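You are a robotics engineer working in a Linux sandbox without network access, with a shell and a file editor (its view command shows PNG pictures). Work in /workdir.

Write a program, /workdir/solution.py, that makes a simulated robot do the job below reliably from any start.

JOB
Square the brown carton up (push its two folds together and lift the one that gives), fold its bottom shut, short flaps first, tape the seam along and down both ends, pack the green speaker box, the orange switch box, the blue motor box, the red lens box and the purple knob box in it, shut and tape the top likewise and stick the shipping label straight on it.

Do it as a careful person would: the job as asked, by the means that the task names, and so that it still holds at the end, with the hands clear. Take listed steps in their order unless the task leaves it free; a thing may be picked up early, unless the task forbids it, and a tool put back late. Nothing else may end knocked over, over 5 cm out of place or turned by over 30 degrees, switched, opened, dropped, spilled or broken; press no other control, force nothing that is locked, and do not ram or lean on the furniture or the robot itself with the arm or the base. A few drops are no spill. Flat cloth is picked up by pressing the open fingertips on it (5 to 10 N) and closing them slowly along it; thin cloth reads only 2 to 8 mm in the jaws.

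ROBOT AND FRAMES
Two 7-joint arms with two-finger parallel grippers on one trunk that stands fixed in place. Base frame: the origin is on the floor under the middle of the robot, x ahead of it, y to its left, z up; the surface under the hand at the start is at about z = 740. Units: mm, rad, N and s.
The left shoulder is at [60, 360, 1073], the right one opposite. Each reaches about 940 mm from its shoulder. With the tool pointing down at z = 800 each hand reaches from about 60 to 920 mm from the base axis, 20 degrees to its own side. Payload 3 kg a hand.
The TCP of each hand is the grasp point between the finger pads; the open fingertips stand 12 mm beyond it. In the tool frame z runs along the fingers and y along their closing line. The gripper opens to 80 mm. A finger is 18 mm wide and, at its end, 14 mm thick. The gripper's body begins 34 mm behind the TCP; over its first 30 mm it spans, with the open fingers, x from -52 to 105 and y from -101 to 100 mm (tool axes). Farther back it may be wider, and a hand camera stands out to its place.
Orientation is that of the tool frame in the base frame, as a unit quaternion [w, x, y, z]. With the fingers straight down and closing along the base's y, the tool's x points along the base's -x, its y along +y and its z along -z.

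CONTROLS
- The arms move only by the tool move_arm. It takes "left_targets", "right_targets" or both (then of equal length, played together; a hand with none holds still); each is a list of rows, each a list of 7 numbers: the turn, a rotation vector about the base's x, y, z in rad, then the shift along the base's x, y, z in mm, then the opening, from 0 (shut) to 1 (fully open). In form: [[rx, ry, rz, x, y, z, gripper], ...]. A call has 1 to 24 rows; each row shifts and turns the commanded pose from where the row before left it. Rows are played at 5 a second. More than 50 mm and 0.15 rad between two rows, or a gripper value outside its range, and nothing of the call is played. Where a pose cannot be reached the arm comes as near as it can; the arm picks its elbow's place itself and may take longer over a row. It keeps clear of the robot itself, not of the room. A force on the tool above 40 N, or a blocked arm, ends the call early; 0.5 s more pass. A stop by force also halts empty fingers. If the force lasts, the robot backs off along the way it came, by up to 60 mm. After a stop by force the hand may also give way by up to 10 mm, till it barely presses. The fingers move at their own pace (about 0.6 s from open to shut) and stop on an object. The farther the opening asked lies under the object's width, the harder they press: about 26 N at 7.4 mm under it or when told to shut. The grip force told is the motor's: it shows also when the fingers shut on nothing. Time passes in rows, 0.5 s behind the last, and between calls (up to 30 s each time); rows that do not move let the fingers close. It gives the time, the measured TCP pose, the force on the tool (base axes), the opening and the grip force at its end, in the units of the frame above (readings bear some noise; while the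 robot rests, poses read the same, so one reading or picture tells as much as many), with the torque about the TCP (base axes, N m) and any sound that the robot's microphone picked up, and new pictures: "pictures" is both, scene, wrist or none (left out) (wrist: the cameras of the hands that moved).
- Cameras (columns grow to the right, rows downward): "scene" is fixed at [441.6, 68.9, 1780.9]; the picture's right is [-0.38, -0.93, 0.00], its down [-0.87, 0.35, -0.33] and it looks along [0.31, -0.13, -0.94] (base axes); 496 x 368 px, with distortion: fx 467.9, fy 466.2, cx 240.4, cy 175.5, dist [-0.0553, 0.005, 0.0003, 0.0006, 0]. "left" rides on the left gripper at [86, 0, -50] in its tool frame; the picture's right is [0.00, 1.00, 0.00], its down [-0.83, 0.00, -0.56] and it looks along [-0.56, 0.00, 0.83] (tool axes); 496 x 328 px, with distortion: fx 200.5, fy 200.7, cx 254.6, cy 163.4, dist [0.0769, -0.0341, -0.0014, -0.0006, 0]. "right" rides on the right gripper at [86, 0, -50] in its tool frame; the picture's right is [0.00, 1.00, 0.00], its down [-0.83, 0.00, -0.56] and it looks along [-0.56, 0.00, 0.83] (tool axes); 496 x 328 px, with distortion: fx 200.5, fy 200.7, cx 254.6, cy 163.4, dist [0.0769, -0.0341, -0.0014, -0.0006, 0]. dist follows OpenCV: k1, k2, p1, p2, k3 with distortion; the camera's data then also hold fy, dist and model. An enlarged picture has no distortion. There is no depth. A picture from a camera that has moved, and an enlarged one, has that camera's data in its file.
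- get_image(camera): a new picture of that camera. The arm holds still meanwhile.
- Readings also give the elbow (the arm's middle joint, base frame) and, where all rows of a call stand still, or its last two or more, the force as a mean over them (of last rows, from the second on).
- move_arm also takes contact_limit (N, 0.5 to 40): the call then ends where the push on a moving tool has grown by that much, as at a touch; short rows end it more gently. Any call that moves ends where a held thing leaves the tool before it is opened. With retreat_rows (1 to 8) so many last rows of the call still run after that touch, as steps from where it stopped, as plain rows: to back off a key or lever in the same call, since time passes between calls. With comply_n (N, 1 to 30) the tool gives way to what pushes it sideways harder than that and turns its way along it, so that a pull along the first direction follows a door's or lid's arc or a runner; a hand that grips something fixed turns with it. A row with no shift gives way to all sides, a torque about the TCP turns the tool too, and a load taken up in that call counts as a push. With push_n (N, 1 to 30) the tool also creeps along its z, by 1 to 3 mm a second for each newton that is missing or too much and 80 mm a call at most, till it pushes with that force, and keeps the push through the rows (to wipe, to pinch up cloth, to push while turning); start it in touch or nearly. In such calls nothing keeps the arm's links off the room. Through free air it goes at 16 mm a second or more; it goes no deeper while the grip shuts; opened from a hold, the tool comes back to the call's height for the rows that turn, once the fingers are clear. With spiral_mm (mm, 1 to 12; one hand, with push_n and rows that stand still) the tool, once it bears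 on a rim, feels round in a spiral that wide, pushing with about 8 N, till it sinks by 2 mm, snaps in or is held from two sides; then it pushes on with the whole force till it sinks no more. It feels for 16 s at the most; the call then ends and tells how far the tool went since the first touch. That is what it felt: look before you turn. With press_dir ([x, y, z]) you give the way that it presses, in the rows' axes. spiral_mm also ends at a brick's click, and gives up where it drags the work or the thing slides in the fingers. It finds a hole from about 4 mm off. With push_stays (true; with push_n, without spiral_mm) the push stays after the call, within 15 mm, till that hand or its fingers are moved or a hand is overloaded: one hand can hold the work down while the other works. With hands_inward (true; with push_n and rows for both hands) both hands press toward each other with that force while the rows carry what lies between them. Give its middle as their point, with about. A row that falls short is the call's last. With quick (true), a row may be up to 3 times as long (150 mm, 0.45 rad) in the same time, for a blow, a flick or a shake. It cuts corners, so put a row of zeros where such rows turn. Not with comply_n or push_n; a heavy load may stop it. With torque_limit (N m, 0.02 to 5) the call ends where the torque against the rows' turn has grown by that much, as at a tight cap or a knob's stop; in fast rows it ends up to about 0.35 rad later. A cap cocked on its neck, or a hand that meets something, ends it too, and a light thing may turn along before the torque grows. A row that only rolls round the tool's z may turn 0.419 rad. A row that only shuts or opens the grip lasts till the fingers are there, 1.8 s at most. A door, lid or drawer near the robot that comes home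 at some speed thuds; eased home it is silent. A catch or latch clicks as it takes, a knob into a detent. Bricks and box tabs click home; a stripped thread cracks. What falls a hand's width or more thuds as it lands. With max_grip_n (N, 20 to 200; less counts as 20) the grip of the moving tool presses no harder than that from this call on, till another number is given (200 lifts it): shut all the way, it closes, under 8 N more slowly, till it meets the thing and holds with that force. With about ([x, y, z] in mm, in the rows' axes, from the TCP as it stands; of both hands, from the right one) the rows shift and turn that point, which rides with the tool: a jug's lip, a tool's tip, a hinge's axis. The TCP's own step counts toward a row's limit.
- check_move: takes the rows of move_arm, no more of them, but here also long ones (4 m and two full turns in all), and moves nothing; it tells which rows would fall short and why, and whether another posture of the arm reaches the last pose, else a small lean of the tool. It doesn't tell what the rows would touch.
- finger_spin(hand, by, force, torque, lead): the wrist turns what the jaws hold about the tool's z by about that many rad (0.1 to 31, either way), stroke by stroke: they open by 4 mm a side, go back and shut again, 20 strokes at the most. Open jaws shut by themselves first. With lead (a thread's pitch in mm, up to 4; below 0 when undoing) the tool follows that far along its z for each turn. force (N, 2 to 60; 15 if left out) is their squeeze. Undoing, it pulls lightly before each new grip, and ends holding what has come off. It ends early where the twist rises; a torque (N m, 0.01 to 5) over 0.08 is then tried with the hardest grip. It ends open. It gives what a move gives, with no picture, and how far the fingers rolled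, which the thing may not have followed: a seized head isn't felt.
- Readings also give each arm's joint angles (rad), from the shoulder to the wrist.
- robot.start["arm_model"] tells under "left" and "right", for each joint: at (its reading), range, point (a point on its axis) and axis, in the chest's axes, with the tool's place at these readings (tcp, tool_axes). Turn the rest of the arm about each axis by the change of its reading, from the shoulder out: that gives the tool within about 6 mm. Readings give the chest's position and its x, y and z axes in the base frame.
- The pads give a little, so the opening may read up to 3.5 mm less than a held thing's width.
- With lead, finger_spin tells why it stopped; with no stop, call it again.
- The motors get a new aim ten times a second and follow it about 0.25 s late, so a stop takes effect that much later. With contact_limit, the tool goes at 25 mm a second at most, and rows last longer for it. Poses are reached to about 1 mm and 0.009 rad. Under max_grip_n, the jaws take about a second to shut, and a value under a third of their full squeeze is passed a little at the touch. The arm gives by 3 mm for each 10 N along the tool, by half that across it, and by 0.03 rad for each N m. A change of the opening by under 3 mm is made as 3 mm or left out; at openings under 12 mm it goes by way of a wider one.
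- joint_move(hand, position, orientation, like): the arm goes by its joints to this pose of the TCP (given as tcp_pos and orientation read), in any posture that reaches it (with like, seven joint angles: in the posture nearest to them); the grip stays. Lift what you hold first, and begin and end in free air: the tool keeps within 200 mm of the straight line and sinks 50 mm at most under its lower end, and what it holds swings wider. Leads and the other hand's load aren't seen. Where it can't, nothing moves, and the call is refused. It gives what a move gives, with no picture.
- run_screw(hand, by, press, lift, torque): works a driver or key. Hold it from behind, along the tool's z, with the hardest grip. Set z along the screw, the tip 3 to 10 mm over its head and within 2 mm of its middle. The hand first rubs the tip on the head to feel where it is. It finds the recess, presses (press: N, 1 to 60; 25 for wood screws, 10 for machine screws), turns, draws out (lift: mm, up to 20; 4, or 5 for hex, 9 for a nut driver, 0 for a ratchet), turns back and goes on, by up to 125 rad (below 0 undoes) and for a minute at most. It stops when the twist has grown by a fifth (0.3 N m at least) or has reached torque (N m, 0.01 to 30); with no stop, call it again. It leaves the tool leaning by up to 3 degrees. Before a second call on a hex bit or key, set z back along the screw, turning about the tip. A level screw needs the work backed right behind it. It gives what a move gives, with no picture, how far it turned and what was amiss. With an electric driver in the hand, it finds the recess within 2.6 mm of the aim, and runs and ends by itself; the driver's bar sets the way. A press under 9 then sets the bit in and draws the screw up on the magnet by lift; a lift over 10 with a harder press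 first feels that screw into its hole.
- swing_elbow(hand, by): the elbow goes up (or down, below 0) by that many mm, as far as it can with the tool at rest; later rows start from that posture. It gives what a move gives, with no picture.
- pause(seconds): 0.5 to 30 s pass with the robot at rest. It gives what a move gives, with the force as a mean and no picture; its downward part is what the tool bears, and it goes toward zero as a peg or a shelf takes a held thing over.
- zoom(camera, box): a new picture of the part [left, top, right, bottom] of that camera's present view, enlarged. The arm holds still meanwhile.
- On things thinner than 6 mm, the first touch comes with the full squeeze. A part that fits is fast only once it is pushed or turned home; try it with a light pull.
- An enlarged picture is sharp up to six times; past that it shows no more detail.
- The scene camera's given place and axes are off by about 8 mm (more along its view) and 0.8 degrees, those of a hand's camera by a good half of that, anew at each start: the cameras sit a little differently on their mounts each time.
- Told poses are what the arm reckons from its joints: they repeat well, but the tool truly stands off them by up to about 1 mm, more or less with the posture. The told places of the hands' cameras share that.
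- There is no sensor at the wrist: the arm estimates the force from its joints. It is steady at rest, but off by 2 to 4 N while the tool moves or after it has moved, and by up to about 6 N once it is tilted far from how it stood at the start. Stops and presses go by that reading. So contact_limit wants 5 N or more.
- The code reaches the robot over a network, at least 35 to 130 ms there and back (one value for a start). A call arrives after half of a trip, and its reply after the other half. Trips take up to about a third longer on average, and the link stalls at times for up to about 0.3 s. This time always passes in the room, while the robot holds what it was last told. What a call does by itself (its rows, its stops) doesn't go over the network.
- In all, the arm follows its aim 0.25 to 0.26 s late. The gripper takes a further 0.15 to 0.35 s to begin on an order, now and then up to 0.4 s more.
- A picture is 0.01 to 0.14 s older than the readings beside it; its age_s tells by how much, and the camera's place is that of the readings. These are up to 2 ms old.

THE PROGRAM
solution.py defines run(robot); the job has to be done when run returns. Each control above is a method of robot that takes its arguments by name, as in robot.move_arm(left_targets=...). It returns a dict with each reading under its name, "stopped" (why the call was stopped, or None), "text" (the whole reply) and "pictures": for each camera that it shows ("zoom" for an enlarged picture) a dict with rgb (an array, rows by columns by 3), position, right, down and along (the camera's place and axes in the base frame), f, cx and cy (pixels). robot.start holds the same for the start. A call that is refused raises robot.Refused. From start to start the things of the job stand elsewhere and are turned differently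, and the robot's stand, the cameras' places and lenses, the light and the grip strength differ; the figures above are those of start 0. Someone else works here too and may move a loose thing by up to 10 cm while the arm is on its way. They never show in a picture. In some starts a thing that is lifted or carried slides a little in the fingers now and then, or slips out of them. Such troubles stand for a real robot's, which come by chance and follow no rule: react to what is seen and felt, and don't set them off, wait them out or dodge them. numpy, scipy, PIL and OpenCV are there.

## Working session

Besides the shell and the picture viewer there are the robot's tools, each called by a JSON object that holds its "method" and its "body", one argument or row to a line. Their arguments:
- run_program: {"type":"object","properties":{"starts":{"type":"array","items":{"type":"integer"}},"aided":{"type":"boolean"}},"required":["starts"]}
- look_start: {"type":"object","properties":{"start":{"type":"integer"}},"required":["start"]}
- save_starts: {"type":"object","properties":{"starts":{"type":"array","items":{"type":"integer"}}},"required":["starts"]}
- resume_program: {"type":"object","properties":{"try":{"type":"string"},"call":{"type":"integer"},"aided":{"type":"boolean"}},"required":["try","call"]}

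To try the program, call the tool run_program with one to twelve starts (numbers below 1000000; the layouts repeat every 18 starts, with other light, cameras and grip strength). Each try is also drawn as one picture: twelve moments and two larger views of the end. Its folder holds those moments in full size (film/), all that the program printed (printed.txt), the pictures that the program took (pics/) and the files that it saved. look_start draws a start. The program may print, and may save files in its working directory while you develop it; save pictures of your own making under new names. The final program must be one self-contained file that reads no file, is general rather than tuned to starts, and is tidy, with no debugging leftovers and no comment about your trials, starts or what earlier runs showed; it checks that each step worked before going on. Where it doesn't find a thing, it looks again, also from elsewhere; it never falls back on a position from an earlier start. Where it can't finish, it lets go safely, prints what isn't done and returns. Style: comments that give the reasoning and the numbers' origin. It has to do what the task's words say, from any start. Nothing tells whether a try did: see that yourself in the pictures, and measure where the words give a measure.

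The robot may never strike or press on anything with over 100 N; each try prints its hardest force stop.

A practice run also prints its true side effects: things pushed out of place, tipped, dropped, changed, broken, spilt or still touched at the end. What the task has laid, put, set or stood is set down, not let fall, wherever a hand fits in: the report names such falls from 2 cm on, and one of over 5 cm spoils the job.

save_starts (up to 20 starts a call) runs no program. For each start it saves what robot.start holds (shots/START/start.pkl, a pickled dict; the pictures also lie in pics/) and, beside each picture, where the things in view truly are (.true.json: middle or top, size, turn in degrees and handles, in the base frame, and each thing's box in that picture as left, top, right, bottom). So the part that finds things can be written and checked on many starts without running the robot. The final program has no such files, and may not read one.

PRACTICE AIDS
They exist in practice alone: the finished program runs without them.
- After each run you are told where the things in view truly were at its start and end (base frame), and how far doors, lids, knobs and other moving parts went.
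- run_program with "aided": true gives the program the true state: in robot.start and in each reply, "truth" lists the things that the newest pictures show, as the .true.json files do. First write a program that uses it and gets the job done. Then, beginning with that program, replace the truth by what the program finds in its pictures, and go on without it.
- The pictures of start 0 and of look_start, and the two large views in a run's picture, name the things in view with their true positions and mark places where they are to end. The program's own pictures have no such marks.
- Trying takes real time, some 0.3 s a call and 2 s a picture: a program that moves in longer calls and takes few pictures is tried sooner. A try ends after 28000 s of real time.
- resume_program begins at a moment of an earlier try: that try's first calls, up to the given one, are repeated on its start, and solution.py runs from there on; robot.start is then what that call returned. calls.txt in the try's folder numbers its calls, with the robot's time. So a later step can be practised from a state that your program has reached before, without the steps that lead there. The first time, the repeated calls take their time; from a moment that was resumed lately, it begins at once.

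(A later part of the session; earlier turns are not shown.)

```bash
cd /workdir; sed -n 1213,1572p solution.py
```

```text
# ---------------------------------------------------------------- the boxes

BOXES = {"green": "speaker", "orange": "switch", "blue": "motor", "red": "lens", "purple": "knob"}
BOX_SIZE = 75.0, 50.0, 34.0
BOX_TOP = TABLE + BOX_SIZE[2]
BOX_PITCH = 23   # the hand's lean toward its camera, which lifts the camera over the carton's far wall
# A place in the carton is the grasp point along the seam, its height as the box is let go, and the hand's roll.
# Three boxes lie crosswise on the floor and two on top of them; the sixth place is a spare one.
# The hand is nearly as wide as the carton is long, so it rolls to reach toward an end.
FLOOR_PLACES = [(50, 787, 27), (-56, 791, -27), (0, 776, 0)]
TOP_PLACES = [(52, 819, 18), (-52, 820, -18), (0, 811, 0)]
# The least and the most x and y for a box's middle: on the table, beside the carton and short of the board at x = 850.
PARKING = (610, 220), (815, 378)


def box_shape(numbers, size=BOX_SIZE):
    length, width, height = size
    return posed([block((-length / 2, length / 2), (-width / 2, width / 2), (TABLE, TABLE + height))], *numbers)


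def find_box(view, colour, size=BOX_SIZE):
    """x, y and turn of the box of that colour on the table, and the share of its outline that fits."""
    best = None, 0.0
    for blob in blobs(cv2.dilate(coloured(view, colour).astype(np.uint8), np.ones((5, 5))), 150):
        middle = middle_of(view, blob, TABLE + size[2] * 0.55)
        # The board's pictures hold the same colours, but seem to lie beyond the arm's reach.
        if middle[0] > 450 and middle[1] < 650 and np.linalg.norm(level(middle - SHOULDER["left"])) < 970:
            # The hull closes over the white print.
            hull = cv2.convexHull(cv2.findNonZero(filled(view, [blob]) & coloured(view, colour)))
            found, share = best_fit([view], [filled(view, [hull])], lambda numbers: box_shape(numbers, size),
                                    [(*middle[:2], yaw) for yaw in (0, 60, 120)], 0.9)
            if share:
                best = best_of([best, (found, share * in_sight(view, box_shape(found, size)[0]))])
    return best


def find_box_any_way_up(view, colour):
    """The same, with the box's length, width and height after its turn. Lying flat wins a near tie."""
    fits = [(size, *find_box(view, colour, size)) for size in (BOX_SIZE, (75.0, 34.0, 50.0), (50.0, 34.0, 75.0))]
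    return best_of([(np.r_[found, size], share - 0.1 * (size != BOX_SIZE)) for size, found, share in fits if share])


def still_there(view, colour, box):
    """Whether the box's colour lies inside the outline that it should have, give or take 6 mm."""
    corners = box_shape(box)[0]
    exact, wider = (silhouette(view, corners + np.sign(corners - corners.mean(axis=0)) * grow) > 0 for grow in (0, 6))
    mask = coloured(view, colour) & view.known
    mask &= filled(view, [blob for blob in blobs(mask) if np.any(filled(view, [blob]) & exact)]) > 0
    return np.sum(mask & exact) > 0.1 * np.sum(exact) and np.sum(mask & ~wider) < 0.03 * np.sum(exact)


def is_packed(view, colour, carton):
    """Whether the colour shows inside the carton's walls."""
    corners = block((-HALF_LONG, HALF_LONG), (-HALF_WIDE, HALF_WIDE), (0, SHORT_HINGE))
    inside = vec(*[carton.at(*corner) for corner in corners])
    return bool(blobs(silhouette(view, inside) & coloured(view, colour), 120))


def is_bare(view, carton, along, width):
    """Whether no box shows on a strip across the carton's floor. A box's colour covers a tenth of it or more."""
    corners = block((along - width / 2, along + width / 2), (-30, 45), (2 * BOARD + BOX_SIZE[2] - carton.foot,))
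    strip = vec(*[carton.at(*corner) for corner in corners])
    return all(share_of(coloured(view, colour), view, strip) < 0.04 for colour in BOXES)


def camera_side(place, line):
    """Of the two ways along a line, the one to which the left wrist can turn its camera at that place."""
    middle = bearing_of(level(place) - SHOULDER["left"]) + 55
    return heading(middle + wrap(line - middle, 180))


def box_grasp(box, up=0):
    """The jaws close across the box's width, just under its top, so that the fingers need little room in the carton."""
    return level(box, BOX_TOP - 4 + up), upright(camera_side(box, box[2]), BOX_PITCH)


def likely_grasps(box):
    """A box that is slid or set down turns by a few degrees, which may swap the camera's side."""
    return [box_grasp(box + (0, 0, twist)) for twist in (-4, 4)]


def box_reach(box):
    """How far from the shoulder the wrist has to go for the box."""
    return max(np.linalg.norm(wrist_from_shoulder("left", *grasp)) for grasp in likely_grasps(box))


def under_flaps(box, carton, spare):
    """Whether the hand that takes the box would meet one of the carton's spread flaps."""
    body = np.vstack([block((-20, 20), np.linspace(-101, 101, 9), (-36, -110)), block((-52, 111), (0,), (-50,))])
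    body = np.vstack([point + body @ axes.T for point, axes in likely_grasps(box)]) - carton.centre
    along, far = abs(body @ carton.along) - HALF_LONG, abs(body @ carton.far) - HALF_WIDE
    return np.any((np.minimum(along, far) < spare) & (np.maximum(along, far) < FLAP + spare))


def nuisance(box, carton):
    """What a box costs where it lies, in mm of sliding: very much on the ground that the carton needs,
    and much where it could not simply be taken once the carton stands open."""
    return 10000 * (box[1] < 225) + 1500 * (box_reach(box) > 770 or under_flaps(box, carton, 12))


def overlap(one, size, other, other_size):
    """Whether two oblongs (x, y, turn) of these sizes share any ground."""
    return cv2.rotatedRectangleIntersection((one[:2].tolist(), size, one[2]),
                                            (other[:2].tolist(), other_size, other[2]))[0] > 0


def crowds(box, other):
    """Whether two boxes lie within 10 mm of each other, or one lies where the open jaws go for the other."""
    body, jaws = (85, 60), (44, 112)
    return any(overlap(box, one, other, two) for one, two in ((body, body), (jaws, body), (body, jaws)))


def sliding_hand(box, way):
    """Where the fingertips press on a box to slide it, and the hand's axes. The table grips so well that the box
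    tips unless it is pressed behind its middle. The fingertips trail: pushed ahead or sideways, they dig in."""
    arm = level(level(box) - unit(way) * 14 - SHOULDER["left"])
    reach = min(np.linalg.norm(arm), 902)
    point = level(SHOULDER["left"] + unit(arm) * reach, BOX_TOP)
    if unit(arm) @ unit(way) < -0.7:   # toward the shoulder, the hand leans out as far as the reach asks
        return point, upright(unit(arm), np.interp(reach, (650, 800, 870, 900), (10, 33, 41, 48)))
    side = camera_side(box, bearing_of(way))
    return point, upright(side, -10 * np.sign(side @ way))


def way_to_room(box, others, carton):
    """The cost and the way of the best slide, often none, after which the box is within reach and the jaws fit round it.
    The cost is in mm of sliding: a bump into another box is bad, a bad end is worse, and the rest is ruled out."""
    def cost(way):
        moved, length = box + way, np.linalg.norm(way)
        bad = [2 * (box_reach(moved) > (755 if length else 775)),
               carton is not None and under_flaps(moved, carton, 12 if length else 0),
               any(overlap(moved, (30, 110 if length else 100), other, BOX_SIZE[:2]) for other in others)]
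        if not length:
            return 400 * sum(bad)
        astray = np.any(moved[:2] < np.minimum(box[:2], PARKING[0])) or np.any(moved[:2] > np.maximum(box[:2], PARKING[1]))
        point, axes = sliding_hand(box, way)
        too_far = any(np.linalg.norm(wrist_from_shoulder("left", end + EZ * 12, axes)) > 778 for end in (point, point + way))
        bumps = sum(any(overlap(box + way * part, (85, 60), other, BOX_SIZE[:2]) for part in (0.33, 0.67, 1))
                    for other in others)
        return length + 250 * bumps + 400 * sum(bad) + 2000 * (astray or too_far)

    best = cost(np.zeros(3)), np.zeros(3)
    for length, angle in itertools.product(range(20, 261, 15), range(0, 360, 15)):
        if length < best[0]:
            best = min(best, (cost(heading(angle) * length), heading(angle) * length), key=lambda pair: pair[0])
    return best


def parking_moves(boxes, carton):
    """A list of (colour, new place) that gets the boxes out of the way: the cheapest of many random plans,
    each of which packs the boxes toward another corner of the table's near left part."""
    (least_x, least_y), (most_x, most_y) = PARKING
    most_y = max(most_y, *(box[1] for box in boxes.values()))   # the table reaches as far as a box lies
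    places = [(nuisance(place, carton), place)
              for place in block(range(most_x, least_x + 10, -10), np.arange(most_y, least_y, -10), (SEAM - 90,))]
    at_first = {colour: nuisance(box, carton) for colour, box in boxes.items()}
    chance, best = np.random.default_rng(0), (sum(at_first.values()), [])
    for draw in range(300):
        corner = heading(chance.uniform(0, 180))
        places.sort(key=lambda pair: pair[0] - pair[1] @ corner)
        lying, left_over, moves, cost = dict(boxes), dict(at_first), [], 0
        for colour in [*chance.permutation(list(boxes)), *chance.permutation(list(boxes))]:
            # The later draws also move boxes that are not in the way, which makes room for others.
            if cost < best[0] and any(left_over.values()) and (left_over[colour] or chance.random() < draw / 500):
                others = [lying[other] for other in lying if other != colour]
                free = next((pair for pair in places if not any(crowds(pair[1], other) for other in others)), None)
                if free and free[0] < max(1, left_over[colour]):
                    cost += 60 + way_to_room(lying[colour], others, None)[0]   # a move counts as 60 mm of sliding
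                    left_over[colour], lying[colour] = free
                    moves.append((str(colour), lying[colour]))
        best = min(best, (cost + sum(left_over.values()), moves), key=lambda pair: pair[0])
    if best[0] >= 10000:
        raise Trouble("there is no room to put the boxes aside")
    return best[1]


def over_box(arms, box):
    """Go high over a place, with the wrist turned so that it reaches both the boxes and the carton."""
    axes = upright(heading(bearing_of(level(box) - SHOULDER["left"]) + 25), BOX_PITCH)
    arms.posture("left", within_span("left", level(box, BOX_TOP + 180), axes), axes, (0.1, 0.4, 0.1, 1.6, -0.2, 1.4, -2.2))


def drag(arms, axes, first, press, *way):
    """Feel for a box's top with the lower edge of the fingertips, press mm deeper, and go on by the way's offsets."""
    def pose(up):
        return placed(first + EZ * up, axes, vec(-9 * np.sign(axes[2, 0]), 0, 12), 0.15)

    arms.one("left", (within_span("left", *pose(120)[:2]), axes, 0.15), pose(20), pose(6))
    if not arms.one("left", pose(-7), step=2.5, contact_limit=8, may_stop=True):
        arms.shift("left", EZ * -press, step=2.5)
        arms.one("left", *[(arms.aim["left"][0] + offset, axes) for offset in way], step=5, contact_limit=22, may_stop=True)
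    arms.rise("left", 950)


def slide_box(arms, box, way):
    """Press on the box's top with some 12 N and slide it."""
    point, axes = sliding_hand(box, way)
    if np.linalg.norm(level(point - SHOULDER["left"])) > 850:
        way = unit(way) * min(np.linalg.norm(way), 100)   # so far out, the wrist bends for no longer a slide
    drag(arms, axes, point, 6, way)


def lay_box_flat(arms, box, height):
    """Press on the top of a box that stands on a narrow side, 7 mm from its edge, and draw it over that edge."""
    out = camera_side(box, box[2] + 90)
    edge, arm = level(box, TABLE) - out * BOX_SIZE[2] / 2, out * 7 + EZ * height
    arc = [turn(np.cross(out, EZ), angle) @ arm - arm for angle in range(5, 56, 5)]
    drag(arms, upright(out, BOX_PITCH), edge + arm, 2.5, *arc)


def grasp_box(arms, eyes, colour, box):
    """Come down on the box, with a last look from just above it, and shut the jaws on it."""
    arms.one("left", box_grasp(box, 130) + (0.85,), box_grasp(box, 45))
    if not still_there(eyes.view("left"), colour, box):
        raise Trouble("the %s box has moved" % colour)
    arms.one("left", box_grasp(box, 22))
    arms.one("left", box_grasp(box), step=10, contact_limit=10)
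    arms.set_grip("left", 0)
    if abs(arms.width("left") - BOX_SIZE[1]) > 6:
        raise Trouble("the fingers missed the %s box" % colour)


def set_box_down(arms, *places):
    """Set the box on the first of the places where no other one is felt under it. Gives that place."""
    for place in places:
        arms.one("left", (level(arms.aim["left"][0], max(arms.aim["left"][0][2], BOX_TOP + 55)), None))
        arms.one("left", box_grasp(place, arms.aim["left"][0][2] - BOX_TOP), box_grasp(place, 45))
        arms.one("left", box_grasp(place, 1), step=5, contact_limit=10, may_stop=True)
        if not arms.holds("left", 40) or arms.position("left")[2] < BOX_TOP + 16:
            break
    arms.set_grip("left", 0.85)
    arms.one("left", box_grasp(place, 170))
    return place


def in_carton(carton, place, height=None):
    """The waypoint at or over a place. It lies beyond the seam, which keeps the leaning hand off the near wall."""
    along, lowest, roll = place
    point = level(carton.at(along, 13 if roll else 17, 0), height or lowest)
    return point, turn(carton.far, roll) @ upright(carton.far, BOX_PITCH)


def put_in(arms, carton, place):
    """Lower the box into the carton until it is at its place or rests on something, and let go."""
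    arms.one("left", in_carton(carton, place, 950), in_carton(carton, place, 885))
    arms.one("left", in_carton(carton, place), step=8, contact_limit=12, may_stop=True)
    if arms.holds("left", 40) and arms.position("left")[2] > place[1] + 22:
        raise Trouble("something in the carton is in the box's way")
    arms.set_grip("left", 0.74)
    arms.rise("left", 960)


def widen_gap(arms, carton):
    """Open the jaws in the carton's middle: that pushes the boxes there toward the ends."""
    axes = upright(carton.far, BOX_PITCH)
    point = level(carton.at(0, 17, 0), 782)
    arms.one("left", (point + EZ * 140, axes, 0), (point + EZ * 65, axes))
    arms.one("left", (point, axes), step=10, contact_limit=12)
    for grip in (0.3, 0.6, 0.9):
        arms.set_grip("left", grip)
    arms.set_grip("left", 0.6)
    arms.shift("left", EZ * 170)


# ---------------------------------------------------------------- the label

# The label's measures, and the height at which the feeder offers it.
LABEL_LENGTH, LABEL_WIDTH, LABEL_THICKNESS, LABEL_LEVEL = 114.0, 76.0, 0.2, TABLE + 75
# Its near third overhangs the feeder; the jaws take 17 mm of that.
LABEL_PANEL, LABEL_PINCH = LABEL_LENGTH / 3, 17.0
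# It goes lengthwise on the near long flap, as the board shows, and is pressed at these places along it.
LABEL_FAR, LABEL_PRESSES = -36.5, (48, 24, 0, -24, -48)


def label_shape(numbers, z=LABEL_LEVEL):
    return posed([block((-LABEL_LENGTH / 2, LABEL_LENGTH / 2), (-LABEL_WIDTH / 2, LABEL_WIDTH / 2), (z,))], *numbers)


def find_label(view, z=LABEL_LEVEL):
    """The pale oblong of the label's size at that height: x, y and the bearing of its length."""
    paleness, best = cv2.GaussianBlur(view.rgb.min(axis=2), (3, 3), 0.7), (None, 0.0)
    for threshold in range(70, 230, 15):
        for blob in blobs((paleness > threshold) & view.known, 250):
            hull = cv2.convexHull(blob)
            (x, y), sides, yaw = cv2.minAreaRect(view.on_level(hull[:, 0], z)[:, :2].astype(np.float32))
            if abs(max(sides) - LABEL_LENGTH) < 10 and abs(min(sides) - LABEL_WIDTH) < 8 and x < 1100 and -700 < y < 150:
                guess = vec(x, y, wrap(yaw + 90 * (sides[1] > sides[0]), 180))
                found, share = fit([view], [filled(view, [hull])], lambda numbers: label_shape(numbers, z), guess, (1,))
                # Of the thresholds that fit, the one that gives the truest size.
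                share -= (abs(max(sides) - LABEL_LENGTH) + abs(min(sides) - LABEL_WIDTH)) / 100
                best = best_of([best, (found, share)])
    return best


def label_axes(ahead, pitch):
    """Fingers ahead and pitch degrees down, one above the other."""
    return tool(ahead * cosd(pitch) - EZ * sind(pitch), np.cross(ahead, EZ))


def take_label(arms, label):
    """Pinch the label's end, which overhangs the feeder. The hand's body keeps the fingers from lying
    flatter than 36 degrees, so the lower pad first bends that end up until it lies flat on the pad.
    It goes on the end's own arc: pushed along, the label would buckle and wedge between the jaws."""
    ahead = heading(label[2])
    axes = label_axes(ahead, 36)
    bend = level(label, LABEL_LEVEL) - ahead * (LABEL_LENGTH / 2 - LABEL_PANEL)

    def pose(angle, grip, back=0, up=0):
        end = bend + (EZ * sind(angle) - ahead * cosd(angle)) * LABEL_PANEL
        return placed(end - ahead * back + EZ * up, axes, vec(0, 40 * grip, 12 - LABEL_PINCH), grip)

    arms.home("right")
    arms.posture("right", *pose(0, 0.5, 70, 120)[:2], (-0.65, 1.05, 0.85, 1.6, -2.25, 0.55, 0.1))
    arms.one("right", pose(-5, 0.5, 35))
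    arms.one("right", *[pose(angle, 0.5) for angle in (-5, 0, 9, 18, 27, 34)], step=5)
    arms.one("right", *[pose(34, grip) for grip in (0.4, 0.3, 0.2, 0.1, 0) for _ in range(3)])
    arms.one("right", pose(34, 0, 3, 10), pose(34, 0, 10, 40), pose(34, 0, 30, 90), step=8)
    arms.one("right", pose(34, 0, 60, 180))


def press_label(arms, carton, alongs, lean=10, grip=0.4):
    """Press the edge of the left fingertips on the label with about 8 N, at one place after another."""
    def pose(along, up):
        return placed(carton.at(along, LABEL_FAR, SHUT_END + up), upright(carton.along, -lean), vec(9, 0, 12), grip)

    if arms.aim["left"][0][2] > pose(0, 60)[0][2]:
        arms.one("left", pose(70, 120), pose(alongs[0], 15))
    for along in alongs:
        arms.one("left", pose(along, 10), pose(along, -6), step=5)
        if along != alongs[-1]:
            arms.one("left", pose(along, 10))


def stick_label(arms, carton):
    """Set the label's free end on the carton and lay the rest down behind it, then press it on and let go."""
    def holder(up):
        # The free end sticks at its first touch, so the fingertips sink on an arc about it, as far off as the label hangs.
        pitch = np.interp(up, (16, 72), (50, 36))
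        reach = np.sqrt(np.interp(up, (16, 72), (91, 96)) ** 2 - min(up, 72) ** 2)
        point = carton.at(LABEL_LENGTH / 2 - reach, LABEL_FAR, SHUT_END + 2 + up)
        return placed(point, label_axes(carton.along, pitch), vec(0, 0, 12), 0)

    halfway = vec(700, -280, 1020), label_axes(heading(20), 75)
    arms.one("right", halfway, step=30, swing=0.1)
    arms.posture("right", *halfway, (-0.65, 0.4, 0.85, 1.95, -0.35, 0.75, -1.6))
    arms.one("right", holder(170), holder(85), step=30, swing=0.1)
    arms.one("right", *map(holder, range(72, 15, -8)), step=5)
    # The left hand leans far out of the right one's way. Further along, its camera would meet the carton.
    press_label(arms, carton, (38, 18), 45, 0)
    arms.set_grip("right", arms.width("right") / 80 + 0.1)
    point = arms.aim["right"][0]
    arms.one("right", (point - carton.along * 12 + EZ * 4, None), (point - carton.along * 35 + EZ * 4, None), step=4)
    arms.shift("right", EZ * 80 - carton.along * 110)
    arms.shift("left", EZ * 20)
    press_label(arms, carton, LABEL_PRESSES)


# ---------------------------------------------------------------- the job
```

```bash
cd /workdir; python3 -c "import ast;ast.parse(open('solution.py').read())"; grep -c "say(" solution.py; cp solution.py tmp/final_089.py
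```

```text
0
```

{"method": "run_program", "body": {
  "starts": [7002,7004,7005,7007,7008,7009,7011,7013,7015,7016,7018,7019]
}}

```text
start 7002: the program ran to its end; ended at 1773 s after 942 calls; force stops 0; side effects: none; picture: runs/089_start7002/film.png
truly, at the start (base frame, mm): brown carton middle [664.0, -163.0, 742.0], turned -75.0 degrees; green speaker box middle [774.0, 307.0, 757.0], turned 7.0 degrees; brown carton inside top [621.0, -174.0, 818.0], turned -75.0 degrees; orange switch box middle [644.0, 31.0, 757.0], turned 52.0 degrees; blue motor box middle [907.0, 166.0, 757.0], turned -106.0 degrees; red lens box middle [731.0, 175.0, 757.0], turned 62.0 degrees; purple knob box middle [832.0, 66.0, 757.0], turned 175.0 degrees; shipping label middle [943.0, -450.0, 815.0], turned -88.0 degrees; brown carton front bottom flap middle [578.0, -185.0, 742.0], turned to 0.0 degrees (shut 90.0, open 0.0); brown carton back bottom flap middle [617.0, -330.0, 751.0], turned to 0.0 degrees (shut 90.0, open 0.0); brown carton left bottom flap middle [573.0, -150.0, 748.0], turned to 0.0 degrees (shut 90.0, open 0.0); brown carton back wall middle [702.0, -307.0, 751.0], turned to 178.0 degrees (shut 90.0, open 0.0); brown carton left wall middle [655.0, -129.0, 748.0], turned to 2.0 degrees (shut 90.0, open 0.0); brown carton left top flap middle [737.0, -107.0, 748.0], turned to 0.0 degrees (shut 90.0, open 0.0); brown carton front top flap middle [750.0, -140.0, 742.0], turned to 0.0 degrees (shut 90.0, open 0.0); brown carton back top flap middle [788.0, -285.0, 751.0], turned to 0.0 degrees (shut 90.0, open 0.0)
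truly, at the end (base frame, mm): brown carton middle [731.0, 28.0, 792.0], turned -67.0 degrees; shipping label middle [628.0, -22.0, 846.0], turned 24.0 degrees; brown carton right top flap middle [690.0, -73.0, 839.0], turned to 89.6 degrees (shut 90.0, open 0.0); brown carton left top flap middle [634.0, 63.0, 839.0], turned to 89.6 degrees (shut 90.0, open 0.0); brown carton right wall middle [706.0, -108.0, 792.0], turned to 88.0 degrees (shut 90.0, open 0.0); brown carton left wall middle [617.0, 98.0, 792.0], turned to 88.0 degrees (shut 90.0, open 0.0); brown carton back top flap middle [627.0, -23.0, 844.0], turned to 88.5 degrees (shut 90.0, open 0.0); brown carton front top flap middle [696.0, 13.0, 844.0], turned to 88.4 degrees (shut 90.0, open 0.0); brown carton back wall middle [592.0, -38.0, 792.0], turned to 92.0 degrees (shut 90.0, open 0.0); leaflet middle [1006.0, -157.0, 873.0], turned -87.0 degrees; label feeder middle [969.0, -450.0, 777.0], turned -88.0 degrees; red tape gun middle [735.0, -636.0, 769.0], turned 12.0 degrees
truly, parts that move: brown carton front bottom flap turns from 90 (shut) to 0 (open) degrees: 0 at the start, 0 to 90.1 on the way, 90 at the end; brown carton back bottom flap turns from 90 (shut) to 0 (open) degrees: 0 at the start, 0 to 90 on the way, 90 at the end; brown carton left bottom flap turns from 90 (shut) to 0 (open) degrees: 0 at the start, 0 to 89.8 on the way, 89.7 at the end; brown carton back wall turns from 90 (shut) to 0 (open) degrees: 178 at the start, 92 to 178 on the way, 92 at the end; brown carton left wall turns from 90 (shut) to 0 (open) degrees: 2 at the start, 2 to 88 on the way, 88 at the end; brown carton left top flap turns from 90 (shut) to 0 (open) degrees: 0 at the start, -63.4 to 107.5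 on the way, 89.6 at the end; brown carton front top flap turns from 90 (shut) to 0 (open) degrees: 0 at the start, -52.4 to 89.1 on the way, 88.4 at the end; brown carton back top flap turns from 90 (shut) to 0 (open) degrees: 0 at the start, -50.4 to 88.5 on the way, 88.5 at the end
Drawing back: a move was cut short (stopped in row 3 (left hand): the force on the tool changed by as much as was asked; the commanded pose now lies on the row's line, as far along as the tool got)
Drawing back: a move was cut short (out of reach)

start 7004: the program ran to its end; ended at 2047 s after 1102 calls; force stops 0; side effects: none; picture: runs/089_start7004/film.png
truly, at the start (base frame, mm): brown carton middle [737.0, -64.0, 742.0], turned -94.0 degrees; green speaker box middle [706.0, 217.0, 757.0], turned -163.0 degrees; brown carton inside top [692.0, -61.0, 818.0], turned -94.0 degrees; orange switch box middle [719.0, 319.0, 757.0], turned 108.0 degrees; blue motor box middle [561.0, 273.0, 757.0], turned 92.0 degrees; red lens box middle [591.0, 173.0, 757.0], turned 9.0 degrees; purple knob box middle [834.0, 213.0, 757.0], turned -97.0 degrees; shipping label middle [908.0, -352.0, 815.0], turned -80.0 degrees; brown carton back bottom flap middle [639.0, -208.0, 751.0], turned to 0.0 degrees (shut 90.0, open 0.0); brown carton back wall middle [727.0, -214.0, 751.0], turned to 178.0 degrees (shut 90.0, open 0.0); brown carton front bottom flap middle [648.0, -58.0, 742.0], turned to 0.0 degrees (shut 90.0, open 0.0); brown carton back top flap middle [816.0, -219.0, 751.0], turned to 0.0 degrees (shut 90.0, open 0.0); brown carton left bottom flap middle [654.0, -23.0, 748.0], turned to 0.0 degrees (shut 90.0, open 0.0); brown carton left wall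 middle [739.0, -29.0, 748.0], turned to 2.0 degrees (shut 90.0, open 0.0); brown carton front top flap middle [826.0, -70.0, 742.0], turned to 0.0 degrees (shut 90.0, open 0.0); brown carton left top flap middle [824.0, -35.0, 748.0], turned to 0.0 degrees (shut 90.0, open 0.0)
truly, at the end (base frame, mm): brown carton middle [731.0, 28.0, 792.0], turned -67.0 degrees; shipping label middle [629.0, -17.0, 845.0], turned 24.0 degrees; brown carton right top flap middle [689.0, -73.0, 839.0], turned to 89.7 degrees (shut 90.0, open 0.0); brown carton left top flap middle [633.0, 63.0, 839.0], turned to 89.7 degrees (shut 90.0, open 0.0); brown carton right wall middle [706.0, -108.0, 792.0], turned to 88.0 degrees (shut 90.0, open 0.0); brown carton left wall middle [617.0, 98.0, 792.0], turned to 88.0 degrees (shut 90.0, open 0.0); brown carton back top flap middle [627.0, -23.0, 843.0], turned to 89.8 degrees (shut 90.0, open 0.0); brown carton front top flap middle [696.0, 13.0, 843.0], turned to 89.5 degrees (shut 90.0, open 0.0); brown carton back wall middle [592.0, -38.0, 792.0], turned to 92.0 degrees (shut 90.0, open 0.0); red tape gun middle [661.0, -559.0, 769.0], turned 18.0 degrees; label feeder middle [933.0, -347.0, 777.0], turned -80.0 degrees
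truly, parts that move: brown carton back bottom flap turns from 90 (shut) to 0 (open) degrees: 0 at the start, -2.2 to 90.3 on the way, 90 at the end; brown carton back wall turns from 90 (shut) to 0 (open) degrees: 178 at the start, 45 to 178 on the way, 92 at the end; brown carton front bottom flap turns from 90 (shut) to 0 (open) degrees: 0 at the start, 0 to 90.3 on the way, 90 at the end; brown carton back top flap turns from 90 (shut) to 0 (open) degrees: 0 at the start, -91.7 to 89.8 on the way, 89.8 at the end; brown carton left bottom flap turns from 90 (shut) to 0 (open) degrees: 0 at the start, 0 to 148.7 on the way, 89.7 at the end; brown carton left wall turns from 90 (shut) to 0 (open) degrees: 2 at the start, 2 to 135 on the way, 88 at the end; brown carton front top flap turns from 90 (shut) to 0 (open) degrees: 0 at the start, -91.4 to 89.6 on the way, 89.5 at the end; brown carton left top flap turns from 90 (shut) to 0 (open) degrees: 0 at the start, -108.4 to 107.3 on the way, 89.7 at the end
Drawing back: a move was cut short (stopped in row 4 (right hand): the held thing left the tool; the commanded pose is now the measured one)
Drawing back: a move was cut short (stopped in row 20 (right hand): the force on the tool changed by as much as was asked; the commanded pose now lies on the row's line, as far along as the tool got)
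Drawing back: a move was cut short (stopped in row 9 (right hand): the held thing left the tool; the commanded pose is now the measured one)
Drawing back: a move was cut short (stopped in row 20 (right hand): the held thing left the tool; the commanded pose is now the measured one)

start 7005: the program ran to its end; ended at 1569 s after 824 calls; force stops 0; side effects: none; picture: runs/089_start7005/film.png
truly, at the start (base frame, mm): brown carton middle [660.0, -35.0, 742.0], turned -92.0 degrees; green speaker box middle [651.0, 144.0, 757.0], turned -73.0 degrees; brown carton inside top [615.0, -34.0, 818.0], turned -92.0 degrees; orange switch box middle [777.0, 283.0, 757.0], turned 9.0 degrees; blue motor box middle [630.0, 250.0, 757.0], turned -9.0 degrees; red lens box middle [625.0, 378.0, 757.0], turned -11.0 degrees; purple knob box middle [786.0, 170.0, 757.0], turned -60.0 degrees; shipping label middle [887.0, -343.0, 815.0], turned -88.0 degrees; brown carton back wall middle [656.0, -185.0, 751.0], turned to 178.0 degrees (shut 90.0, open 0.0); brown carton back bottom flap middle [567.0, -182.0, 751.0], turned to 0.0 degrees (shut 90.0, open 0.0); brown carton back top flap middle [745.0, -187.0, 751.0], turned to 0.0 degrees (shut 90.0, open 0.0); brown carton front bottom flap middle [571.0, -32.0, 742.0], turned to 0.0 degrees (shut 90.0, open 0.0); brown carton left wall middle [661.0, 0.0, 748.0], turned to 2.0 degrees (shut 90.0, open 0.0); brown carton front top flap middle [749.0, -37.0, 742.0], turned to 0.0 degrees (shut 90.0, open 0.0); brown carton left bottom flap middle [576.0, 3.0, 748.0], turned to 0.0 degrees (shut 90.0, open 0.0); brown carton left top flap middle [746.0, -2.0, 748.0], turned to 0.0 degrees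 (shut 90.0, open 0.0)
truly, at the end (base frame, mm): brown carton middle [719.0, 27.0, 792.0], turned -66.0 degrees; shipping label middle [618.0, -16.0, 846.0], turned 24.0 degrees; brown carton right top flap middle [679.0, -74.0, 839.0], turned to 89.6 degrees (shut 90.0, open 0.0); brown carton left top flap middle [621.0, 61.0, 839.0], turned to 89.6 degrees (shut 90.0, open 0.0); brown carton right wall middle [696.0, -108.0, 792.0], turned to 88.1 degrees (shut 90.0, open 0.0); brown carton left wall middle [604.0, 96.0, 792.0], turned to 88.1 degrees (shut 90.0, open 0.0); red tape gun middle [713.0, -485.0, 769.0], turned 3.0 degrees; brown carton back top flap middle [616.0, -24.0, 844.0], turned to 88.4 degrees (shut 90.0, open 0.0); brown carton front top flap middle [685.0, 12.0, 844.0], turned to 88.3 degrees (shut 90.0, open 0.0); label feeder middle [913.0, -342.0, 777.0], turned -88.0 degrees; brown carton back wall middle [581.0, -40.0, 792.0], turned to 91.9 degrees (shut 90.0, open 0.0)
truly, parts that move: brown carton back wall turns from 90 (shut) to 0 (open) degrees: 178 at the start, 45 to 178 on the way, 91.9 at the end; brown carton back bottom flap turns from 90 (shut) to 0 (open) degrees: 0 at the start, -2.2 to 90.3 on the way, 90 at the end; brown carton back top flap turns from 90 (shut) to 0 (open) degrees: 0 at the start, -89.7 to 88.5 on the way, 88.4 at the end; brown carton front bottom flap turns from 90 (shut) to 0 (open) degrees: 0 at the start, 0 to 90.3 on the way, 90 at the end; brown carton left wall turns from 90 (shut) to 0 (open) degrees: 2 at the start, 2 to 135 on the way, 88.1 at the end; brown carton front top flap turns from 90 (shut) to 0 (open) degrees: 0 at the start, -91.2 to 89 on the way, 88.3 at the end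; brown carton left bottom flap turns from 90 (shut) to 0 (open) degrees: 0 at the start, 0 to 148.9 on the way, 89.7 at the end; brown carton left top flap turns from 90 (shut) to 0 (open) degrees: 0 at the start, -107.6 to 106.7 on the way, 89.6 at the end

start 7007: the program ran to its end; ended at 1627 s after 836 calls; force stops 0; side effects: none; picture: runs/089_start7007/film.png
truly, at the start (base frame, mm): brown carton middle [694.0, -45.0, 742.0], turned -95.0 degrees; green speaker box middle [584.0, 207.0, 757.0], turned 38.0 degrees; brown carton inside top [649.0, -41.0, 818.0], turned -95.0 degrees; orange switch box middle [600.0, 322.0, 757.0], turned -83.0 degrees; blue motor box middle [692.0, 162.0, 757.0], turned 10.0 degrees; red lens box middle [702.0, 268.0, 757.0], turned -7.0 degrees; purple knob box middle [821.0, 277.0, 757.0], turned -45.0 degrees; shipping label middle [897.0, -354.0, 815.0], turned -86.0 degrees; brown carton back wall middle [681.0, -194.0, 751.0], turned to 178.0 degrees (shut 90.0, open 0.0); brown carton back bottom flap middle [592.0, -187.0, 751.0], turned to 0.0 degrees (shut 90.0, open 0.0); brown carton back top flap middle [769.0, -202.0, 751.0], turned to 0.0 degrees (shut 90.0, open 0.0); brown carton front bottom flap middle [605.0, -37.0, 742.0], turned to 0.0 degrees (shut 90.0, open 0.0); brown carton left wall middle [697.0, -10.0, 748.0], turned to 2.0 degrees (shut 90.0, open 0.0); brown carton left bottom flap middle [612.0, -3.0, 748.0], turned to 0.0 degrees (shut 90.0, open 0.0); brown carton front top flap middle [782.0, -52.0, 742.0], turned to 0.0 degrees (shut 90.0, open 0.0); brown carton left top flap middle [781.0, -17.0, 748.0], turned to 0.0 degrees (shut 90.0, open 0.0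)
truly, at the end (base frame, mm): brown carton middle [730.0, 28.0, 792.0], turned -66.0 degrees; shipping label middle [628.0, -22.0, 846.0], turned 24.0 degrees; brown carton right top flap middle [690.0, -74.0, 839.0], turned to 89.7 degrees (shut 90.0, open 0.0); brown carton left top flap middle [632.0, 61.0, 839.0], turned to 89.6 degrees (shut 90.0, open 0.0); brown carton right wall middle [707.0, -108.0, 792.0], turned to 87.9 degrees (shut 90.0, open 0.0); brown carton left wall middle [615.0, 96.0, 792.0], turned to 87.9 degrees (shut 90.0, open 0.0); brown carton back top flap middle [627.0, -25.0, 844.0], turned to 89.3 degrees (shut 90.0, open 0.0); brown carton front top flap middle [695.0, 12.0, 844.0], turned to 88.7 degrees (shut 90.0, open 0.0); brown carton back wall middle [592.0, -40.0, 792.0], turned to 92.1 degrees (shut 90.0, open 0.0); label feeder middle [923.0, -352.0, 777.0], turned -86.0 degrees; red tape gun middle [744.0, -544.0, 769.0], turned -1.0 degrees; leaflet middle [953.0, -36.0, 873.0], turned -85.0 degrees
truly, parts that move: brown carton back wall turns from 90 (shut) to 0 (open) degrees: 178 at the start, 45 to 178 on the way, 92.1 at the end; brown carton back bottom flap turns from 90 (shut) to 0 (open) degrees: 0 at the start, -2.3 to 90.4 on the way, 90 at the end; brown carton back top flap turns from 90 (shut) to 0 (open) degrees: 0 at the start, -89.2 to 89.3 on the way, 89.3 at the end; brown carton front bottom flap turns from 90 (shut) to 0 (open) degrees: 0 at the start, 0 to 90.3 on the way, 90 at the end; brown carton left wall turns from 90 (shut) to 0 (open) degrees: 2 at the start, 2 to 135 on the way, 87.9 at the end; brown carton left bottom flap turns from 90 (shut) to 0 (open) degrees: 0 at the start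, 0 to 147.6 on the way, 89.7 at the end; brown carton front top flap turns from 90 (shut) to 0 (open) degrees: 0 at the start, -91 to 89.4 on the way, 88.7 at the end; brown carton left top flap turns from 90 (shut) to 0 (open) degrees: 0 at the start, -108.6 to 107.3 on the way, 89.6 at the end

start 7008: the program ran to its end; ended at 1627 s after 840 calls; force stops 1, the hardest at 40 N; side effects: none; picture: runs/089_start7008/film.png
truly, at the start (base frame, mm): green speaker box middle [676.0, 410.0, 757.0], turned 69.0 degrees; brown carton inside top [643.0, -20.0, 818.0], turned -107.0 degrees; orange switch box middle [745.0, 174.0, 757.0], turned 69.0 degrees; blue motor box middle [706.0, 276.0, 757.0], turned -80.0 degrees; red lens box middle [583.0, 169.0, 757.0], turned -10.0 degrees; purple knob box middle [889.0, 310.0, 757.0], turned -69.0 degrees; shipping label middle [870.0, -295.0, 815.0], turned -90.0 degrees; brown carton back bottom flap middle [558.0, -151.0, 751.0], turned to 0.0 degrees (shut 90.0, open 0.0); brown carton right bottom flap middle [552.0, -185.0, 744.0], turned to -0.0 degrees (shut 90.0, open 0.0); brown carton back wall middle [643.0, -176.0, 751.0], turned to 178.0 degrees (shut 90.0, open 0.0); brown carton front bottom flap middle [601.0, -7.0, 742.0], turned to 0.0 degrees (shut 90.0, open 0.0); brown carton left bottom flap middle [615.0, 25.0, 748.0], turned to 0.0 degrees (shut 90.0, open 0.0); brown carton back top flap middle [728.0, -202.0, 751.0], turned to 0.0 degrees (shut 90.0, open 0.0); brown carton left wall middle [696.0, 1.0, 748.0], turned to 2.0 degrees (shut 90.0, open 0.0); brown carton front top flap middle [771.0, -58.0, 742.0], turned to 0.0 degrees (shut 90.0, open 0.0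); brown carton left top flap middle [777.0, -23.0, 748.0], turned to 0.0 degrees (shut 90.0, open 0.0)
truly, at the end (base frame, mm): brown carton middle [708.0, 27.0, 792.0], turned -66.0 degrees; shipping label middle [609.0, -22.0, 846.0], turned 23.0 degrees; brown carton right top flap middle [668.0, -74.0, 839.0], turned to 89.7 degrees (shut 90.0, open 0.0); brown carton right wall middle [684.0, -109.0, 792.0], turned to 88.2 degrees (shut 90.0, open 0.0); brown carton left top flap middle [610.0, 62.0, 839.0], turned to 89.6 degrees (shut 90.0, open 0.0); brown carton left wall middle [594.0, 96.0, 792.0], turned to 88.2 degrees (shut 90.0, open 0.0); red tape gun middle [736.0, -480.0, 769.0], turned 8.0 degrees; brown carton back top flap middle [605.0, -24.0, 844.0], turned to 89.1 degrees (shut 90.0, open 0.0); brown carton front top flap middle [673.0, 11.0, 844.0], turned to 88.8 degrees (shut 90.0, open 0.0); label feeder middle [896.0, -295.0, 777.0], turned -90.0 degrees; brown carton back wall middle [570.0, -39.0, 792.0], turned to 91.8 degrees (shut 90.0, open 0.0)
truly, parts that move: brown carton back bottom flap turns from 90 (shut) to 0 (open) degrees: 0 at the start, -2.3 to 90.3 on the way, 90 at the end; brown carton right bottom flap turns from 90 (shut) to 0 (open) degrees: -0 at the start, -0 to 148.2 on the way, 89.7 at the end; brown carton back wall turns from 90 (shut) to 0 (open) degrees: 178 at the start, 45 to 178 on the way, 91.8 at the end; brown carton front bottom flap turns from 90 (shut) to 0 (open) degrees: 0 at the start, 0 to 90.4 on the way, 90 at the end; brown carton left bottom flap turns from 90 (shut) to 0 (open) degrees: 0 at the start, 0 to 153.1 on the way, 89.7 at the end; brown carton back top flap turns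 from 90 (shut) to 0 (open) degrees: 0 at the start, -90.6 to 89.1 on the way, 89.1 at the end; brown carton left wall turns from 90 (shut) to 0 (open) degrees: 2 at the start, 2 to 135 on the way, 88.2 at the end; brown carton front top flap turns from 90 (shut) to 0 (open) degrees: 0 at the start, -91.4 to 90 on the way, 88.8 at the end
Drawing back: a move was cut short (stopped in row 1 (left hand): the force on the tool passed its limit at 40 N (the readings are from after the stop); the commanded pose is now the measured one)

start 7009: the program ran to its end; ended at 1532 s after 837 calls; force stops 0; side effects: none; picture: runs/089_start7009/film.png
truly, at the start (base frame, mm): brown carton middle [672.0, 37.0, 742.0], turned -91.0 degrees; green speaker box middle [613.0, 223.0, 757.0], turned -65.0 degrees; brown carton inside top [628.0, 37.0, 818.0], turned -91.0 degrees; orange switch box middle [602.0, 334.0, 757.0], turned -34.0 degrees; blue motor box middle [733.0, 201.0, 757.0], turned -168.0 degrees; red lens box middle [712.0, 387.0, 757.0], turned 113.0 degrees; purple knob box middle [868.0, 366.0, 757.0], turned 147.0 degrees; shipping label middle [894.0, -304.0, 815.0], turned -87.0 degrees; brown carton back bottom flap middle [582.0, -112.0, 751.0], turned to 0.0 degrees (shut 90.0, open 0.0); brown carton back wall middle [671.0, -113.0, 751.0], turned to 178.0 degrees (shut 90.0, open 0.0); brown carton back top flap middle [760.0, -114.0, 751.0], turned to 0.0 degrees (shut 90.0, open 0.0); brown carton front bottom flap middle [583.0, 37.0, 742.0], turned to 0.0 degrees (shut 90.0, open 0.0); brown carton left bottom flap middle [588.0, 73.0, 748.0], turned to 0.0 degrees (shut 90.0, open 0.0); brown carton left wall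 middle [673.0, 72.0, 748.0], turned to 2.0 degrees (shut 90.0, open 0.0); brown carton front top flap middle [761.0, 36.0, 742.0], turned to 0.0 degrees (shut 90.0, open 0.0); brown carton left top flap middle [758.0, 71.0, 748.0], turned to 0.0 degrees (shut 90.0, open 0.0)
truly, at the end (base frame, mm): brown carton middle [730.0, 28.0, 792.0], turned -66.0 degrees; shipping label middle [628.0, -23.0, 845.0], turned 23.0 degrees; brown carton right top flap middle [690.0, -72.0, 839.0], turned to 89.7 degrees (shut 90.0, open 0.0); brown carton left top flap middle [632.0, 63.0, 839.0], turned to 89.7 degrees (shut 90.0, open 0.0); brown carton right wall middle [706.0, -107.0, 792.0], turned to 88.5 degrees (shut 90.0, open 0.0); brown carton left wall middle [615.0, 98.0, 792.0], turned to 88.5 degrees (shut 90.0, open 0.0); brown carton back top flap middle [626.0, -22.0, 843.0], turned to 90.0 degrees (shut 90.0, open 0.0); brown carton front top flap middle [695.0, 13.0, 843.0], turned to 90.0 degrees (shut 90.0, open 0.0); red tape gun middle [776.0, -474.0, 769.0], turned 5.0 degrees; label feeder middle [920.0, -303.0, 777.0], turned -87.0 degrees; brown carton back wall middle [591.0, -37.0, 792.0], turned to 91.5 degrees (shut 90.0, open 0.0)
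truly, parts that move: brown carton back bottom flap turns from 90 (shut) to 0 (open) degrees: 0 at the start, -2.2 to 90.3 on the way, 90 at the end; brown carton back wall turns from 90 (shut) to 0 (open) degrees: 178 at the start, 45 to 178 on the way, 91.5 at the end; brown carton back top flap turns from 90 (shut) to 0 (open) degrees: 0 at the start, -90 to 90.2 on the way, 90 at the end; brown carton front bottom flap turns from 90 (shut) to 0 (open) degrees: 0 at the start, 0 to 90.3 on the way, 90 at the end; brown carton left bottom flap turns from 90 (shut) to 0 (open) degrees: 0 at the start, 0 to 145.6 on the way, 89.7 at the end; brown carton left wall turns from 90 (shut) to 0 (open) degrees: 2 at the start, 2 to 135 on the way, 88.5 at the end; brown carton front top flap turns from 90 (shut) to 0 (open) degrees: 0 at the start, -91.5 to 90.3 on the way, 90 at the end; brown carton left top flap turns from 90 (shut) to 0 (open) degrees: 0 at the start, -109.6 to 107.3 on the way, 89.7 at the end

start 7011: the program ran to its end; ended at 386 s after 212 calls; force stops 0; side effects: none; picture: runs/089_start7011/film.png
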